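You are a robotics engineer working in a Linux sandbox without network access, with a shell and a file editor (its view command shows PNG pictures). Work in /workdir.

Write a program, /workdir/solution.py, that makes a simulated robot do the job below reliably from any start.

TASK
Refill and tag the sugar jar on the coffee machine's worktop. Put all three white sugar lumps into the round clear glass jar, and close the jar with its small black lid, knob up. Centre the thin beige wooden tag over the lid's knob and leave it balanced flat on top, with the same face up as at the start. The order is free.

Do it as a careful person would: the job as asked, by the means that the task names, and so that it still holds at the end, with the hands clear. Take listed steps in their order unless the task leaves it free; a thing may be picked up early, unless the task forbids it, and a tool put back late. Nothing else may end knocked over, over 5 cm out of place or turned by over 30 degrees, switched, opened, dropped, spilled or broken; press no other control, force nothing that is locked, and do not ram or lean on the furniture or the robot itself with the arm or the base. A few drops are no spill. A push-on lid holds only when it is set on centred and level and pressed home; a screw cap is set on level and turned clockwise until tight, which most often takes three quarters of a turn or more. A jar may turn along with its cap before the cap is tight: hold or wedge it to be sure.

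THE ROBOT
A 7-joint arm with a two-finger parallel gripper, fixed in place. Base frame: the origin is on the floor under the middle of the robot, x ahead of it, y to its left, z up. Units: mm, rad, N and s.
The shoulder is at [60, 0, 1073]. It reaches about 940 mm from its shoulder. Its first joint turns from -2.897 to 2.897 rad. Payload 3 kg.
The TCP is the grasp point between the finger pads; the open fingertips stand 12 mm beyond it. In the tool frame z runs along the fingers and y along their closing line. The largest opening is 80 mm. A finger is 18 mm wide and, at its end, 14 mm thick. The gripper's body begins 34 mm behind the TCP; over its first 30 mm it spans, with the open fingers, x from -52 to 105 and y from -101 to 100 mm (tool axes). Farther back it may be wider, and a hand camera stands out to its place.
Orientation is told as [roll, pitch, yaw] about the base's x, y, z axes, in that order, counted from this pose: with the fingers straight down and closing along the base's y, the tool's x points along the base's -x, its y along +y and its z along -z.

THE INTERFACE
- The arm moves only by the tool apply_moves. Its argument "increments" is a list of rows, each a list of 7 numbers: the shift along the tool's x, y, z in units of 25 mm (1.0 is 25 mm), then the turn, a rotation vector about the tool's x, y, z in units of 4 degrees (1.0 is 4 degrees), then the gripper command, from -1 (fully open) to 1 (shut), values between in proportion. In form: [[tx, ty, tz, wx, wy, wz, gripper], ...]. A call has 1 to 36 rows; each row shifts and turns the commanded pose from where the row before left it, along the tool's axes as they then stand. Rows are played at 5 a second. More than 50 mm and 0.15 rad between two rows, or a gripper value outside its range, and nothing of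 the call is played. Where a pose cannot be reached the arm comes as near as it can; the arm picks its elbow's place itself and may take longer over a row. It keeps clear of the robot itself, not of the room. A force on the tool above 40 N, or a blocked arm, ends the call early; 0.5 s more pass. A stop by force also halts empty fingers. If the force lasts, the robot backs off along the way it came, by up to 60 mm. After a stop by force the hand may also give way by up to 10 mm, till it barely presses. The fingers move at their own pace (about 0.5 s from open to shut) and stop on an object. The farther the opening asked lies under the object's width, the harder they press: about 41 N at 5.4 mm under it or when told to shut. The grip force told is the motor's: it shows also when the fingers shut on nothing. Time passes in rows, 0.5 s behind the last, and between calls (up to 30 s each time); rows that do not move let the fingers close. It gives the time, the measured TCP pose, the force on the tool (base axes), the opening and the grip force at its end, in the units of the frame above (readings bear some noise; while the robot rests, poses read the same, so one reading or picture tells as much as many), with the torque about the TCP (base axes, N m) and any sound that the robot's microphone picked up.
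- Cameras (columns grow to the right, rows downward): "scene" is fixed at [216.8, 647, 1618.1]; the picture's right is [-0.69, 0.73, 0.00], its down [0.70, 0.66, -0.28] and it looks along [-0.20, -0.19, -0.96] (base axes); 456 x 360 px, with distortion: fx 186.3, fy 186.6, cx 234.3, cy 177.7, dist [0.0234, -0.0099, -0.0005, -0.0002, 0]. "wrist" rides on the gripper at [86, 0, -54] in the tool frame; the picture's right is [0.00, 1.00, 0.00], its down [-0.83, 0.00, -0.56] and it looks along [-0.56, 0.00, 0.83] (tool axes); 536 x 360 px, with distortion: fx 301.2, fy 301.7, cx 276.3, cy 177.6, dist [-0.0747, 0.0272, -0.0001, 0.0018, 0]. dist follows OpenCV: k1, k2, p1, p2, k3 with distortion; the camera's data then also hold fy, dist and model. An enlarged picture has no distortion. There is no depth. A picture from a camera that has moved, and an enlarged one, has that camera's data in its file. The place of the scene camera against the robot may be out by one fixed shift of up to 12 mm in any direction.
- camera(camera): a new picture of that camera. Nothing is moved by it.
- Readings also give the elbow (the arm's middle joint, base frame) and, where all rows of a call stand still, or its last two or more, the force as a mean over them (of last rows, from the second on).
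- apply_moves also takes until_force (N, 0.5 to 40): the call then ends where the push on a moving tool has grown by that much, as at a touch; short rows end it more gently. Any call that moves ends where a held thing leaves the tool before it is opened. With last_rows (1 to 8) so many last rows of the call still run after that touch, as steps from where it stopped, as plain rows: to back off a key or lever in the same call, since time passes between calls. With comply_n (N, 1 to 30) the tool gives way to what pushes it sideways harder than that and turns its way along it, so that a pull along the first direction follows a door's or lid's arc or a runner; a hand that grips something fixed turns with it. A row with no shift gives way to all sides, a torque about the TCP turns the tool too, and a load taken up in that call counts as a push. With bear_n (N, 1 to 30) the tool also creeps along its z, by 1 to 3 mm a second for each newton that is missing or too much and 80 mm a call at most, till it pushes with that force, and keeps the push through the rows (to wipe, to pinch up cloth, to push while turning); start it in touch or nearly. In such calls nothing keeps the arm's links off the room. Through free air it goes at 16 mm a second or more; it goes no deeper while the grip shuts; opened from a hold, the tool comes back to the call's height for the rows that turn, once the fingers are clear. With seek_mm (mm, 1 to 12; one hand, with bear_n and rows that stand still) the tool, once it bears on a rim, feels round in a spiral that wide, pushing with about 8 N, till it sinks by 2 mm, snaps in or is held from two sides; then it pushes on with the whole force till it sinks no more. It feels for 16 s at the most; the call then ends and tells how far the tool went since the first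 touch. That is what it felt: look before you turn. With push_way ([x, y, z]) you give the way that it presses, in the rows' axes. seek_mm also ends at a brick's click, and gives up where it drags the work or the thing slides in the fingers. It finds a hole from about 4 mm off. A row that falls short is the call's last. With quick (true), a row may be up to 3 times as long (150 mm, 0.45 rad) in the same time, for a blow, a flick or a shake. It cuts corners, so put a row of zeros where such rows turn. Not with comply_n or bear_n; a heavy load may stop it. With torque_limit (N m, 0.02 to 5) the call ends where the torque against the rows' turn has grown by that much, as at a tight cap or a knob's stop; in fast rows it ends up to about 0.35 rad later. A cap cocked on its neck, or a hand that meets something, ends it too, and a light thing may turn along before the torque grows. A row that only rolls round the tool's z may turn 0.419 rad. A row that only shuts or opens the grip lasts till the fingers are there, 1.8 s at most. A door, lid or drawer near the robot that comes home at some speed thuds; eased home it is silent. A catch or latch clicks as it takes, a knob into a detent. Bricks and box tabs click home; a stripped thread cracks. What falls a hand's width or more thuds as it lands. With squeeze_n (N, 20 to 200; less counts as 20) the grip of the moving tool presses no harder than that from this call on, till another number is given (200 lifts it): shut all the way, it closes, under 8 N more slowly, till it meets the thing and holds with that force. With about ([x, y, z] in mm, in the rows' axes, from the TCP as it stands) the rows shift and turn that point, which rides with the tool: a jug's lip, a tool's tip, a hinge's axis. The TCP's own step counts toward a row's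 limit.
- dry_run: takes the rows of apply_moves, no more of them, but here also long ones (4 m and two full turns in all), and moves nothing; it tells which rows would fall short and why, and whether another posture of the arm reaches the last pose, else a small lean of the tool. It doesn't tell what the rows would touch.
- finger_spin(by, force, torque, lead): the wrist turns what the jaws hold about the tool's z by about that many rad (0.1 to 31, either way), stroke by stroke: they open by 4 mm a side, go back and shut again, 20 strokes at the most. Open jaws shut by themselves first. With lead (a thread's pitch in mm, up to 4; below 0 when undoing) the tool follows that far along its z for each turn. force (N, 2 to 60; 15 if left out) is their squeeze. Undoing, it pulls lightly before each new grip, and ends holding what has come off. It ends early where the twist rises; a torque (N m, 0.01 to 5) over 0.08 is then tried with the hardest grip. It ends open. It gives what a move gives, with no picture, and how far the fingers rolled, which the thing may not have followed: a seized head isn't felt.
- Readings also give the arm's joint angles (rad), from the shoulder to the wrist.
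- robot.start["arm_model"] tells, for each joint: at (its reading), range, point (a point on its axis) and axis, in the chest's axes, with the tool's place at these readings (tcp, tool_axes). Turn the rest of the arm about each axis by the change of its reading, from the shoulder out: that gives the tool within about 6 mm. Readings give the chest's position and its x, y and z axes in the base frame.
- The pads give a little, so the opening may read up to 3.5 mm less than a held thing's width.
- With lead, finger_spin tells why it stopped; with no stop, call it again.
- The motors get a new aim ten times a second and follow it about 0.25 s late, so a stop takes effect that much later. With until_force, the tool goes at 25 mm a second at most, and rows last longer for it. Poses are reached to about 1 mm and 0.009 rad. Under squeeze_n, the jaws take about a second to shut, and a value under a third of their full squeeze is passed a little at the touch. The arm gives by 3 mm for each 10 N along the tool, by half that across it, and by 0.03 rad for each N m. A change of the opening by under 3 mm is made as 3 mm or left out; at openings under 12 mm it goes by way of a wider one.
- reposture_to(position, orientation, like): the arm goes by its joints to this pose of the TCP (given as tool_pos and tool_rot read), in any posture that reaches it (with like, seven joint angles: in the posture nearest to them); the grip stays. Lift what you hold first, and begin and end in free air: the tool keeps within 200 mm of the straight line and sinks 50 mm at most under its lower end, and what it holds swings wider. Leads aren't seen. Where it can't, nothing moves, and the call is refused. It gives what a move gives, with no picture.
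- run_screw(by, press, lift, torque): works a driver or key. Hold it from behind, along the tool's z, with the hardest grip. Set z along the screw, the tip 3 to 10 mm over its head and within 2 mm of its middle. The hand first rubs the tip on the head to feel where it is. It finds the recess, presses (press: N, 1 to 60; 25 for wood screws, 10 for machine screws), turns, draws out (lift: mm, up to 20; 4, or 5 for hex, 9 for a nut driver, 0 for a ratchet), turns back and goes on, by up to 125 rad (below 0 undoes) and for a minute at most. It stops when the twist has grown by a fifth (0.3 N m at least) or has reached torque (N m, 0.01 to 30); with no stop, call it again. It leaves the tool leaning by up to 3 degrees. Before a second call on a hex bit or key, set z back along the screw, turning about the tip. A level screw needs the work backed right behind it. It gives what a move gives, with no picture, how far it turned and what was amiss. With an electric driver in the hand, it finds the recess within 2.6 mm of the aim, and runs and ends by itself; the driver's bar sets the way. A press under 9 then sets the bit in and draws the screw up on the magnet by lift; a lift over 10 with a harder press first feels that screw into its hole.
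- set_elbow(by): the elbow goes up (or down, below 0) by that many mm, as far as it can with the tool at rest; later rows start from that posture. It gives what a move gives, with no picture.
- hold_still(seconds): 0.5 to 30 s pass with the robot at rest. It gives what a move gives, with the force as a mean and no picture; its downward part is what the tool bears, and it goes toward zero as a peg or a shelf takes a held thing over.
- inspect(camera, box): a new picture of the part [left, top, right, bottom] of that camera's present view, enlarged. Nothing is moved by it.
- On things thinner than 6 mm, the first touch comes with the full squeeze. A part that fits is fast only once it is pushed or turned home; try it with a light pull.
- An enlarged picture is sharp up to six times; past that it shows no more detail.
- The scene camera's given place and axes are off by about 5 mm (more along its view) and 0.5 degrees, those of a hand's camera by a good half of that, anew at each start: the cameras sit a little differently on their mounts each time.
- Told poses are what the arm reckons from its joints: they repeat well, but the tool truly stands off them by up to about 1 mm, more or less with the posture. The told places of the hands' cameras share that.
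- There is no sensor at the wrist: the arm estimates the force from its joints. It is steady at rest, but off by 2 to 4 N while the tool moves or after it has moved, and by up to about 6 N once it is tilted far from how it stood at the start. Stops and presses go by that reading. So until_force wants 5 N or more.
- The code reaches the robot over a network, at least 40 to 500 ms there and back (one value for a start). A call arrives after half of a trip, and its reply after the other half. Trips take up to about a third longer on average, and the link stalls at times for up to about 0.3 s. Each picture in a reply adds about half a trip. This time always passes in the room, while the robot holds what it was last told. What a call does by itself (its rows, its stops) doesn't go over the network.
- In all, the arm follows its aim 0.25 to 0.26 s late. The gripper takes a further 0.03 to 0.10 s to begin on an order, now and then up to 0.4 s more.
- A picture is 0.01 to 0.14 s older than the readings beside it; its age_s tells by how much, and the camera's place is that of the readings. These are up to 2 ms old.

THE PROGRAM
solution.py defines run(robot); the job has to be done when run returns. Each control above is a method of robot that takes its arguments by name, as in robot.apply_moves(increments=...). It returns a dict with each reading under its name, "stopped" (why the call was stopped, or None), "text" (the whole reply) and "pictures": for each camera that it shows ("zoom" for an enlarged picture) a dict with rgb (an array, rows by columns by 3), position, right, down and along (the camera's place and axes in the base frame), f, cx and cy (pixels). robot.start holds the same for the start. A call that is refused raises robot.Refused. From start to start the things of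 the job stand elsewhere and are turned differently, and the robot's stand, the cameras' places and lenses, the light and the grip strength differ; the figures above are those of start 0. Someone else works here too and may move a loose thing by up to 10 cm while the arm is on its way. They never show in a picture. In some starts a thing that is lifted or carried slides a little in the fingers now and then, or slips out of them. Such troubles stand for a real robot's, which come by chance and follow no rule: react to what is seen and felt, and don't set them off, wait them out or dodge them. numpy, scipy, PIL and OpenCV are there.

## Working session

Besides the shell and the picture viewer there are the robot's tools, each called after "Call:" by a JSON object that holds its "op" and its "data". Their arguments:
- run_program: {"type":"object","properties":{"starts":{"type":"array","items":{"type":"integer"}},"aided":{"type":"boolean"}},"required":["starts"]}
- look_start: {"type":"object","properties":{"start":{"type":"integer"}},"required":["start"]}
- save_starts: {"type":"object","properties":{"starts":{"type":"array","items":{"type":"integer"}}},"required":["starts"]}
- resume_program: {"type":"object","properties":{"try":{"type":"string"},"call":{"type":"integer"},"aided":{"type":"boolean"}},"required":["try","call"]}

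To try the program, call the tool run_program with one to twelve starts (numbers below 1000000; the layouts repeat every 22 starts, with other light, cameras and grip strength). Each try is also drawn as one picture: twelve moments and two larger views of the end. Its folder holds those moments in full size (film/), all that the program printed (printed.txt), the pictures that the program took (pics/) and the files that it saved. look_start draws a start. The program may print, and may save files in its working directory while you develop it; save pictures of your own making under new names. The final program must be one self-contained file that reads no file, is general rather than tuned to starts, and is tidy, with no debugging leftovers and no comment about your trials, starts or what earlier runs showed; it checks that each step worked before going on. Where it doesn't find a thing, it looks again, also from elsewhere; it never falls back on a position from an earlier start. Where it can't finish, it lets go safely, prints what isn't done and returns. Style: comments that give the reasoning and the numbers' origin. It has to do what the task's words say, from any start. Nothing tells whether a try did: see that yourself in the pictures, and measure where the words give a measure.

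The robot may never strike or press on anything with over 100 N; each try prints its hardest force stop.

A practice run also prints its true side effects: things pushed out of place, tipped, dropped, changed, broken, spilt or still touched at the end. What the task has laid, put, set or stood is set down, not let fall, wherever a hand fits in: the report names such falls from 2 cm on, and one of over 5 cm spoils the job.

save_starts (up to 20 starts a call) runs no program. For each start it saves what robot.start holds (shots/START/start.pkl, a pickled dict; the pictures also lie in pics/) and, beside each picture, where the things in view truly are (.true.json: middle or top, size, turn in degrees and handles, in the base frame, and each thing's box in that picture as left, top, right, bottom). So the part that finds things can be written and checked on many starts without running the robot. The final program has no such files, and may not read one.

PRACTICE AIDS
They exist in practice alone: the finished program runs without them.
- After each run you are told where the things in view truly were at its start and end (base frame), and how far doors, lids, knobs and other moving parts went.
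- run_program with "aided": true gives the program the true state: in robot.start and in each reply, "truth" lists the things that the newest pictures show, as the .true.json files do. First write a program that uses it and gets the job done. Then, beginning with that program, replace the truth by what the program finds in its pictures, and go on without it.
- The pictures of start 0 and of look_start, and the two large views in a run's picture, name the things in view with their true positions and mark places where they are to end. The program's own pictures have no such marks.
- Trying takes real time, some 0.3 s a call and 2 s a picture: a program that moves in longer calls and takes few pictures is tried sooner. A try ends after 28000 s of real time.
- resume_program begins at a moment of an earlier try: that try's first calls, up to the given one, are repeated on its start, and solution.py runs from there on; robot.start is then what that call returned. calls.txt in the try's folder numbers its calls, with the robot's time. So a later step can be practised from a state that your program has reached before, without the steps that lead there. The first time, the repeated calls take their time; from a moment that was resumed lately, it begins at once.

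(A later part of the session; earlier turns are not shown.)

```bash
cd /workdir; for s in 55 58 65; do echo "== $s"; grep -n -B7 -A3 "left the tool; the commanded pose is \[" runs/015_start$s/dbg.txt | grep -v "match \[" | cut -c1-190; done; cat /tmp/mc_all.txt | cut -c1-200
```

```text
== 55
55-  TRUTH new place: lid [ -12.7 -129.7   87.9] tilt 0 (look 34)
56-[191|34|325s] measure_jar: True lid[ -13.  -129.5   89. ] y45 t0.0 s0.58 err[-0.   0.4  1.1] truetilt 0
57-[193|34|330s] approach: [ 204.4 -129.2   15. ] [43.5  0.   0. ] open 62 q3 -0.04
58-[195|35|331s] confirm: tag[ 203.8 -129.     0. ] y133 t0.0 s0.98 err[-0.2  0.5  1.1] truetilt 0
59-[201|36|340s] confirm: tag[ 203.5 -128.6    0. ] y133 t0.0 s0.99 err[-0.1  1.   1.1] truetilt 0
60-  [208] stop: stopped in row 5: the force on the tool changed by as much as was aske [512.9, 296.4, 928.3] w 62.1 []
61-[210|36|354s] take: tag w 47.1
62:  [211] stop: stopped in row 10: the held thing left the tool; the commanded pose is [359.2, 449.0, 1079.8] w 30.8 []
63-Setback: the arm stopped in row 10: the held thing left the tool; the commanded pose is now the measured one.
64-  [212] stop: None [359.3, 449.0, 1079.7] w 0.0 ['heard: thud, thud']
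65-  TRUTH new place: tag [ 337.2 -221.2 -916.1] tilt 67 (look 37)
== 58
57-  TRUTH new place: lid [-242.4 -121.2   89. ] tilt 0 (look 30)
58-[171|30|305s] measure_jar: True lid[-242.1 -122.1   89. ] y45 t0.0 s0.82 err[-0.4 -0.9  0. ] truetilt 0
59-[173|30|311s] approach: [133.8 -87.   15. ] [-61.2   0.    0. ] open 62 q3 -0.17
60-[175|31|312s] confirm: tag[134.2 -87.    0. ] y29 t0.0 s1.00 err[-0.3 -0.1  0. ] truetilt 0
61-[181|32|322s] confirm: tag[134.2 -86.9   0. ] y29 t0.0 s1.00 err[-0.2  0.1  0. ] truetilt 0
62-  [188] stop: stopped in row 5: the force on the tool changed by as much as was aske [420.6, 374.1, 927.2] w 62.3 []
63-[190|32|337s] take: tag w 47.2
64:  [191] stop: stopped in row 16: the held thing left the tool; the commanded pose is [164.8, 579.4, 1076.7] w 29.9 ['heard: thud']
65-Setback: the arm stopped in row 16: the held thing left the tool; the commanded pose is now the measured one.
66-  TRUTH new place: tag [-158.9 -125.2   -0. ] tilt 0 (look 33)
67-[201|35|355s] take_stock: jar[-242.  -122.1    0. ] y45 t0.0 s0.00; lid[-242.  -122.1   89. ] y45 t0.0 s0.97; coaster[260.3   1.1  -0. ] y-0 t0.0 s0.78; tag[-158.9 -125.     0. ] y78 t0.0
== 65
50-[144|25|330s] set_on_jar: 0.0
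51-  TRUTH new place: lid [-180.6    7.5   88.1] tilt 0 (look 26)
52-[149|26|338s] measure_jar: True lid[-180.5    6.6   89. ] y45 t0.0 s0.60 err[-0.5 -0.7  0.9] truetilt 0
53-[151|26|346s] approach: [146.  -19.5  15. ] [-18.9   0.    0. ] open 62 q3 -0.11
54-[153|27|347s] confirm: tag[145.8 -18.6   0. ] y70 t0.0 s0.95 err[0.8 0.3 0.9] truetilt 0
55-[163|28|367s] confirm: tag[145.5 -19.2   0. ] y71 t0.0 s1.00 err[0.1 0.1 0.9] truetilt 0
56-  [170] stop: stopped in row 5: the force on the tool changed by as much as was aske [513.0, 378.8, 927.7] w 62.1 []
57:  [172] stop: stopped in row 19: the held thing left the tool; the commanded pose is [463.2, 329.0, 1061.0] w 24.0 ['heard: thud']
58-Setback: the arm stopped in row 19: the held thing left the tool; the commanded pose is now the measured one.
59-  TRUTH new place: tag [145.6 -90.1  -0.9] tilt 0 (look 29)
60-[183|31|405s] take_stock: jar[-180.5    7.8    0. ] y45 t0.0 s0.00; lid[-180.5    7.8   89. ] y45 t0.0 s0.74; coaster[260.6   1.3   0. ] y-0 t0.0 s0.89; tag[145.9 -89.8   0. ] y69 t0.0 s0
   2 lump at [104. 174.] yaw -20 jar [-201.  -75.] base [  -0. -590.] | 2 6 RE L[-9,-6] >[0,0] L[45,0] >[0,0] FAIL the hand finds no room at the lump 6s
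   6 lump at [-94. 146.] yaw -90 jar [-173.  100.] base [-258. -608.] | 6 5 FAIL the hand finds no room at the lump 14s
   7 lump at [-136.  -31.] yaw -28 jar [-191.  -86.] base [ 143. -707.] | -86.] PUSH [-191.  -86.] L/[-107,34] >[0,0] lid[0,0] >[0,0] tag[71,0] >[0,0] end h 365 14s
moved:lump 2 of 44 222s
   4 jar at [-149.  -76.] yaw 52 jar [-181. -139.] base [  92. -708.] | 6.] PUSH [-149.  -76.] L/[174,6,-6] >[0,0] lid[0,0] >[0,0] tag[-73,0] >[0,0] end h 365 12s
   26 jar at [-155.  -61.] yaw 52 jar [-181. -139.] base [  92. -708.] | 1.] PUSH [-155.  -61.] RAKE[-73,-6] >[0,0] lid[0,0] >[0,0] tag[-73,0] >[0,0] end h 365 18s
   32 jar at [-200.  -26.] yaw 39 jar [-176.  -96.] base [  92. -708.] |  PUSH [-200.  -26.] RE RAKE[-143,11] >[0,0] lid[0,0] >[0,0] tag[80,0] >[0,0] end h 365 28s
   34 jar at [-135.  -83.] yaw -13 jar [-209. -141.] base [  92. -657.] |  PUSH [-135.  -83.] RAKE[-166,-11] >[0,0] lid[0,0] >[0,0] tag/[-39,0] >[0,0] end h 365 13s
   37 jar at [-153.   84.] yaw -30 jar [-177.    6.] base [  92. -708.] | 15 5 L[4,-11] FAIL the hand finds no room 1s
moved:jar 1 of 42 154s
   1 lump at [-152.  -19.] yaw 65 jar [-180.  -82.] base [ 142. -607.] | 82.] PUSH [-180.  -82.] RAKE[144,-6] >[0,0] lid[0,0] >[0,0] tag[41,0] >[0,0] end h 365 13s
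   8 lump at [-142.  116.] yaw 1 jar [-155.   32.] base [ 193. -558.] | 8 6 L[-46,0] >[-45,-9] L[-8,0] >[-45,-9] FAIL the hand finds no room at the lump 17s
   15 lump at [-91.  24.] yaw 63 jar [-177.    6.] base [  92. -708.] |     6.] PUSH [-177.    6.] L/[74,17] >[0,0] lid[0,0] >[0,0] tag[-4,0] >[0,0] end h 365 16s
   19 lump at [-178.   95.] yaw 69 jar [-223.   28.] base [  93. -658.] | 8.] PUSH [-223.   28.] RE L[148,6] >[0,0] lid[0,0] >[0,0] tag/[-52,0] >[0,0] end h 365 24s
   22 lump at [-266.   69.] yaw -53 jar [-229.   17.] base [  92. -607.] | ] PUSH [-229.   17.] RE RAKE[-166,0] >[0,0] lid[0,0] >[0,0] tag[30,0] >[0,0] end h 365 25s
   25 lump at [-60. -43.] yaw 13 jar [-113.  -96.] base [  42. -658.] | 96.] PUSH [-113.  -96.] L/[-100,34] >[0,0] lid[0,0] >[0,0] tag[-45,0] >[0,0] end h 365 19s
   26 lump at [-227.  -99.] yaw -29 jar [-181. -139.] base [  92. -708.] | -139.] PUSH [-181. -139.] L/[72,34] >[0,0] lid[0,0] >[0,0] tag[-73,0] >[0,0] end h 365 20s
   28 lump at [-136.  179.] yaw 36 jar [-173.  100.] base [-258. -608.] | 3.  100.] L[-54,-11,6] >[-68,0] lid/[-150,0] >[-68,0] tag/[-66,-9] >[-45,-9] end h 365 23s
   31 lump at [-209.  128.] yaw 55 jar [-246.   15.] base [  92. -708.] | 9 5 L[-29,0] >[0,-9] L/[-42,-6] >[0,-9] FAIL the hand finds no room at the lump 45s
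   33 lump at [ 27. -54.] yaw 59 jar [ -12. -128.] base [  92. -657.] |  -128.] PUSH [ -12. -128.] L[82,-29] >[0,0] lid[0,0] >[0,0] tag[43,0] >[0,0] end h 365 10s
   41 lump at [-156.   19.] yaw 17 jar [-223.   28.] base [  93. -658.] | PUSH [-223.   28.] L[-163,29] >[0,-9] lid[0,-9] >[0,-9] tag/[-52,-9] >[0,-9] end h 365 11s
near:lump 2 of 44 313s
   0 lid at [-147.  121.] yaw 51 jar [-229.   17.] base [  92. -607.] | 0 6 lid[120,23] draw >[-90,23] lid[0,0] >[0,0] tag[30,0] >[0,0] end h 365 2s
   1 lid at [-90. -55.] yaw 85 jar [-180.  -82.] base [ 142. -607.] | 1 6 lid[-120,34] draw >[-90,34] lid[0,0] >[0,0] tag[41,0] >[0,0] end h 365 1s
   3 lid at [-114.   -4.] yaw 72 jar [-113.  -96.] base [  42. -658.] | ] PUSH [-113.  -96.] PUSH [-113.  -96.] lid/[-180,9] >[0,9] tag[-45,0] >[0,0] end h 365 2s
   13 lid at [-133.   15.] yaw 13 jar [-153.  -79.] base [ 143. -658.] | 8,0] PUSH [-153.  -79.] PUSH [-153.  -79.] lid[-60,0] >[0,0] tag[72,0] >[0,0] end h 365 2s
   19 lid at [-117.   24.] yaw -10 jar [-223.   28.] base [  93. -658.] | USH [-223.   28.] PUSH [-223.   28.] lid[-60,-9] >[0,-9] tag/[-52,-9] >[0,-9] end h 365 3s
   21 lid at [-163.  120.] yaw 78 jar [-181.    7.] base [  92. -607.] | SH [-181.    7.] PUSH [-181.    7.] RE lid[-60,-9] >[0,-9] tag/[-19,0] >[0,0] end h 365 2s
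   28 lid at [-150.  223.] yaw 57 jar [-173.  100.] base [-258. -608.] | 173.  100.] PUSH [-173.  100.] lid[-60,-17] >[-45,-17] tag/[-66,-9] >[-45,-9] end h 365 2s
   30 lid at [-228.   94.] yaw 82 jar [-155.   32.] base [ 193. -558.] | 8 6 lid/[90,6] draw >[0,6] lid[0,0] >[-68,0] tag[-15,0] >[-68,0] end h 365 2s
   31 lid at [-164.  122.] yaw 45 jar [-246.   15.] base [  92. -708.] | 9 5 FAIL the hand finds no room at the lid 9s
   41 lid at [-174.  146.] yaw -84 jar [-223.   28.] base [  93. -658.] | 19 6 lid[150,23] draw >/[-90,23] lid[0,0] >[0,0] tag/[-52,0] >[0,0] end h 365 2s
   43 lid at [-133.  107.] yaw 63 jar [-181.    7.] base [  92. -607.] | 1.    7.] RE lid[-60,-23] draw >[0,-23] RE lid[0,0] >[0,0] tag/[-19,0] >[0,0] end h 365 2s
near:lid 1 of 44 43s
   0 tag at [-147.  121.] yaw 51 jar [-229.   17.] base [  92. -607.] | 0 6 lid[0,0] >[0,0] TAG[130,17] draw >/[0,17] tag[11,0] >[0,0] end h 365 2s
   1 tag at [-90. -55.] yaw 85 jar [-180.  -82.] base [ 142. -607.] | PUSH [-180.  -82.] PUSH [-180.  -82.] TAG[-27,0] draw >[0,0] tag[23,0] >[0,0] end h 365 3s
   3 tag at [ -46. -145.] yaw 46 jar [-113.  -96.] base [  42. -658.] | 3 6 lid[0,0] >[0,0] TAG/[-67,23] draw >[-45,23] tag[-22,0] >[0,0] end h 365 1s
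   5 tag at [ -66. -104.] yaw 72 jar [-196. -122.] base [  92. -708.] | 5 5 lid[0,0] >[0,0] TAG[-30,6] draw >[0,6] tag[11,0] >[0,0] end h 365 1s
   6 tag at [-187.   14.] yaw 13 jar [-173.  100.] base [-258. -608.] | 6 5 lid[0,-9] >[-45,-9] TAG[-66,-6] draw >[0,-6] tag[-11,-9] >[-45,-9] end h 365 2s
   7 tag at [-242. -153.] yaw -23 jar [-191.  -86.] base [ 143. -707.] | 7 5 lid[0,0] >[0,0] TAG/[78,17] draw >/[0,17] tag[-11,0] >[0,0] end h 365 1s
   8 tag at [-197.  -34.] yaw -32 jar [-155.   32.] base [ 193. -558.] | ] PUSH [-155.   32.] TAG[81,17] draw >/[0,17] RE tag[-23,0] FAIL the hand finds no room 5s
   9 tag at [-177.   61.] yaw -73 jar [-246.   15.] base [  92. -708.] | 9 5 lid[0,-9] >[0,-9] FAIL the hand finds no room at the tag 5s
   10 tag at [-202.    4.] yaw -80 jar [-176.  -96.] base [  92. -708.] | 10 5 lid[0,0] >[0,0] TAG[-170,6] draw >[0,6] RE tag[0,0] >[0,0] end h 365 1s
   11 tag at [ 106. -126.] yaw 71 jar [ -12. -128.] base [  92. -657.] | 11 6 lid[0,0] >[0,0] TAG[-42,0] draw >[0,0] tag[23,0] >[0,0] end h 365 1s
   13 tag at [-139.    2.] yaw 11 jar [-153.  -79.] base [ 143. -658.] | USH [-153.  -79.] PUSH [-153.  -79.] TAG[-56,0] draw >[0,0] tag[-23,0] >[0,0] end h 365 3s
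   14 tag at [-143.  -64.] yaw 85 jar [-243. -122.] base [ 142. -607.] | 14 6 lid[0,0] >[0,0] TAG[-17,0] draw >[0,0] tag[11,0] >[0,0] end h 365 1s
   18 tag at [-162.   65.] yaw -89 jar [-193.  -79.] base [  93. -658.] | 18 6 lid[0,0] >[0,0] TAG/[170,11] draw >/[0,11] RE tag[11,0] >[0,0] end h 365 1s
   19 tag at [-193.  107.] yaw -27 jar [-223.   28.] base [  93. -658.] | sh[24,-9] PUSH [-223.   28.] PUSH [-223.   28.] FAIL the hand finds no room at the tag 36s
   21 tag at [-163.  120.] yaw 78 jar [-181.    7.] base [  92. -607.] | 181.    7.] PUSH [-181.    7.] TAG[145,11] draw >[90,11] tag[-67,0] >[-22,0] end h 365 16s
   23 tag at [-181.   35.] yaw 27 jar [-180.  -82.] base [ 142. -607.] | 1 6 lid[0,0] >[0,0] TAG[-51,6] draw >[0,6] tag[-11,0] >[0,0] end h 365 1s
   25 tag at [-96.  32.] yaw -86 jar [-113.  -96.] base [  42. -658.] | 3 6 lid[0,0] >[0,0] FAIL the hand finds no room at the tag 3s
   26 tag at [-225.  -46.] yaw 2 jar [-181. -139.] base [  92. -708.] | 4 5 lid[0,0] >[0,0] TAG[81,0] draw >[0,0] tag[11,0] >[0,0] end h 365 1s
   27 tag at [-154.  -39.] yaw -62 jar [-196. -122.] base [  92. -708.] | 5 5 lid[0,0] >[0,0] TAG/[-152,0] draw >/[0,0] tag[0,0] >[0,0] end h 365 1s
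   28 tag at [-150.  223.] yaw 57 jar [-173.  100.] base [-258. -608.] | 5 lid[0,-9] >[-45,-9] TAG[-45,-17] draw >/[-45,-17] RE tag[-34,-9] >[-45,-9] end h 365 16s
   29 tag at [-148.    7.] yaw 73 jar [-191.  -86.] base [ 143. -707.] | 7 5 lid[0,0] >[0,0] TAG/[163,11] draw >[0,11] tag[0,0] >[0,0] end h 365 2s
   30 tag at [-228.   94.] yaw 82 jar [-155.   32.] base [ 193. -558.] | 8 6 lid[0,0] >[-68,0] TAG/[-177,11] draw >[0,11] tag[-11,0] FAIL the hand finds no room 4s
   31 tag at [-241.   97.] yaw -14 jar [-246.   15.] base [  92. -708.] | 9 5 lid[0,-9] >[0,-9] FAIL the hand finds no room at the tag 7s
   32 tag at [-212.    7.] yaw 16 jar [-176.  -96.] base [  92. -708.] | [-176.  -96.] PUSH [-176.  -96.] RE TAG/[95,11] draw >[0,11] tag[11,0] >[0,0] end h 365 4s
   34 tag at [-114.  -41.] yaw -38 jar [-209. -141.] base [  92. -657.] | 12 6 lid[0,0] >[0,0] RE TAG/[-105,23] draw >/[-45,23] RE tag[-68,0] >[0,0] end h 365 1s
   35 tag at [-252.  -80.] yaw 60 jar [-153.  -79.] base [ 143. -658.] | 13 6 lid[0,0] >[0,0] TAG[-30,-6] draw >[0,-6] tag[0,0] >[0,0] end h 365 1s
   37 tag at [-78. -58.] yaw 73 jar [-177.    6.] base [  92. -708.] | 15 5 lid[0,0] >[-45,0] TAG[6,-11] draw >[0,-11] tag[-23,0] >[-45,0] end h 365 1s
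   38 tag at [-138.   -9.] yaw 41 jar [-234.  -44.] base [  42. -707.] | 16 6 lid[0,0] >[0,0] TAG[-26,0] draw >[0,0] tag[-23,0] >[0,0] end h 365 1s
   40 tag at [ -81. -125.] yaw 63 jar [-193.  -79.] base [  93. -658.] | 18 6 lid[0,0] >[0,0] TAG[-50,0] draw >[0,0] tag[23,0] >[0,0] end h 365 1s
   41 tag at [-174.  146.] yaw -84 jar [-223.   28.] base [  93. -658.] | 19 6 lid[0,0] >[0,0] TAG[163,17] draw >/[0,17] RE tag[23,0] >[0,0] end h 365 2s
   42 tag at [-256.  -72.] yaw 71 jar [-178. -147.] base [ 143. -658.] | 20 6 RE lid[0,0] >[0,0] TAG[4,0] draw >[0,0] tag[-23,0] >[0,0] end h 365 1s
   43 tag at [-133.  107.] yaw 63 jar [-181.    7.] base [  92. -607.] | -181.    7.] PUSH [-181.    7.] TAG[-50,-23] draw >[0,-23] tag[23,0] >[-22,0] end h 365 4s
near:tag 6 of 44 133s
   10 tag at [228. -96.] yaw -10 jar [-176.  -96.] base [  92. -708.] | 10 5 lid[0,0] >[0,0] TAG[80,0] draw >[0,0] RE tag[0,0] >[0,0] end h 365 1s
   12 tag at [143.  37.] yaw 51 jar [-209. -141.] base [  92. -657.] | 12 6 lid[0,0] >[0,0] RE TAG/[-50,29] draw >/[-45,29] tag[-34,0] >[0,0] end h 365 2s
   27 tag at [136.  30.] yaw -1 jar [-196. -122.] base [  92. -708.] | 5 5 lid[0,0] >[0,0] TAG[-91,29] draw >/[-45,29] tag[-45,0] >[0,0] end h 365 1s
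   29 tag at [ 247. -100.] yaw -19 jar [-191.  -86.] base [ 143. -707.] | 7 5 lid[0,0] >[0,0] TAG[71,0] draw >[0,0] tag[0,0] >[0,0] end h 365 1s
moved:tag 0 of 44 27s
```

```bash
cd /workdir && ls && wc -l src/*.py && cat mk.sh && cat src/a_head.py src/d_arm.py
```

```text
__pycache__
dev
mk.sh
pics
runs
shots
solution.py
src
src_v1
src_v2
src_v3
src_v4
start0
tab.py
truth.py
   47 src/a_head.py
  195 src/b_geom.py
  179 src/c_plan.py
   84 src/d_arm.py
  485 src/e_see.py
  687 src/f_job.py
 1677 total
#!/bin/bash
cd /workdir; if [ "$1" = final ]; then cat src/*.py > solution.py; else cat src/*.py dev/aid.py > solution.py; fi; python3 -m py_compile solution.py
"""Put three sugar lumps into the glass jar, close it, and balance the wooden tag on the knob.

Everything is found with the hand camera. The brewer's drip grille tells where the brewer and the
furniture round it stand; the worktop's speckle calibrates the camera's mount and gives the
worktop's height. Every move is played through on a model of the whole arm before it is made, and
every thing is measured again just before it is taken or put down, since it may have been moved or
may have slid in the fingers.

Units are mm, rad and N. A pose is [x, y, z, yaw, pitch, roll] in the base frame: yaw turns the
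downward tool about the vertical, then pitch and roll lean it about its own y and x.
"""
import collections
import copy
import heapq
import itertools

import cv2
import numpy as np

# The things' measured sizes.
LUMP = np.array([16.0, 16.0, 12.0])
TAG = np.array([85.0, 48.0, 4.0])
JAR_H = 95.0
JAR_R = 50.0
RIM_R = 33.5            # middle of the bright rim bead ...
RIM_H = 93.2            # ... and its height
LID_R = 36.4
LID_H = 36.0            # from the plug's underside to the knob's top
PLUG_H = 6.0            # the plug sinks into the jar's mouth by its whole height
DISC_H = (5.8, 9.6)     # the lower and upper edge of the lid's disc
KNOB_R = 9.0
COASTER_R = 55.0
COASTER_H = 8.0

SEAT_H = JAR_H - PLUG_H     # where the lid stands on the jar ...
KNOB_H = SEAT_H + LID_H     # ... and the tag on the lid

TIP = 12.0              # the fingertips stand this far beyond the TCP
HOVER = 148.0           # with the TCP this high, the fingertips are above even the closed jar
USUAL_TOP = 915.0       # standard kitchen height: only the first guess for the measurement
UP = np.array([0.0, 0.0, 1.0])


class Trouble(Exception):
    """A step can't be done."""


# ------------------------------------------------------------------------------ moving the arm

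class Arm:
    """The robot's controls, in terms of poses and openings."""

    def __init__(self, robot):
        self.robot = robot
        self.reading = robot.start
        self.asked = self.opening

    @property
    def pose(self):
        return pose_of(self.reading)

    @property
    def joints(self):
        return np.array(self.reading["joint angles"])

    @property
    def opening(self):
        return self.reading["gripper_width"]

    def play(self, poses, **limits):
        """One row for each pose. Returns whether a force ended the move."""
        rows = []
        for old, new in zip([self.pose, *poses], poses):
            axes = axes_of(old)
            rows.append(np.r_[(new - old)[:3] @ axes / 25,
                              np.degrees(turn_vector(axes.T @ axes_of(new))) / 4,
                              np.clip(1 - self.asked / 40, -1, 1)].tolist())
        for first in range(0, len(rows), 36):
            self.reading = self.robot.apply_moves(increments=rows[first:first + 36], **limits)
            stopped = self.reading["stopped"]
            if stopped and "as much as was asked" in stopped:
                return True
            if stopped:
                raise Trouble(f"the arm {stopped}")
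        return False

    def near(self, pose):
        """The pose with its yaw counted the short way from the present one."""
        yaw = self.pose[3]
        return np.r_[pose[:3], yaw + wrap(pose[3] - yaw), pose[4:]]

    def sweep(self, corners, mm=30):
        """Through free air. The arm lags by over a row, so it waits two rows at each corner."""
        poses = []
        for old, new in zip([self.pose, *corners], corners):
            poses += [*steps(old, new, mm, 0.11), new, new]
        self.play(poses)
        if np.linalg.norm((self.pose - corners[-1])[:3]) > 12:
            raise Trouble("the arm fell short of its goal")

    def go(self, pose):
        """A careful straight move that ends at rest, within a fraction of a millimetre."""
        for _ in range(2):
            if self.feel(pose, 12, 5):
                raise Trouble("the hand met something on its way")
            self.rest()
            miss = np.abs(self.near(pose) - self.pose)
            if miss[:3].max() < 0.4 and miss[3:].max() < 0.004:
                break

    def feel(self, pose, force=7, mm=3):
        """A slow straight move that ends at a touch. The force reading is up to 4 N off."""
        return self.play(list(steps(self.pose, self.near(pose), mm, 0.02)), until_force=force)

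    def grip(self, opening, **limits):
        self.asked = opening
        self.play([self.pose] * (7 if opening == 0 else 4), **limits)

    def reposture(self, like):
        """The same pose, with the joints as near as can be to these angles."""
        try:
            self.reading = self.robot.reposture_to(
                position=self.reading["tool_pos"], orientation=self.reading["tool_rot"],
                like=[float(angle) for angle in like])
        except self.robot.Refused:
            print("The arm keeps its posture.")

    def rest(self):
        self.reading = self.robot.hold_still(seconds=0.5)
```

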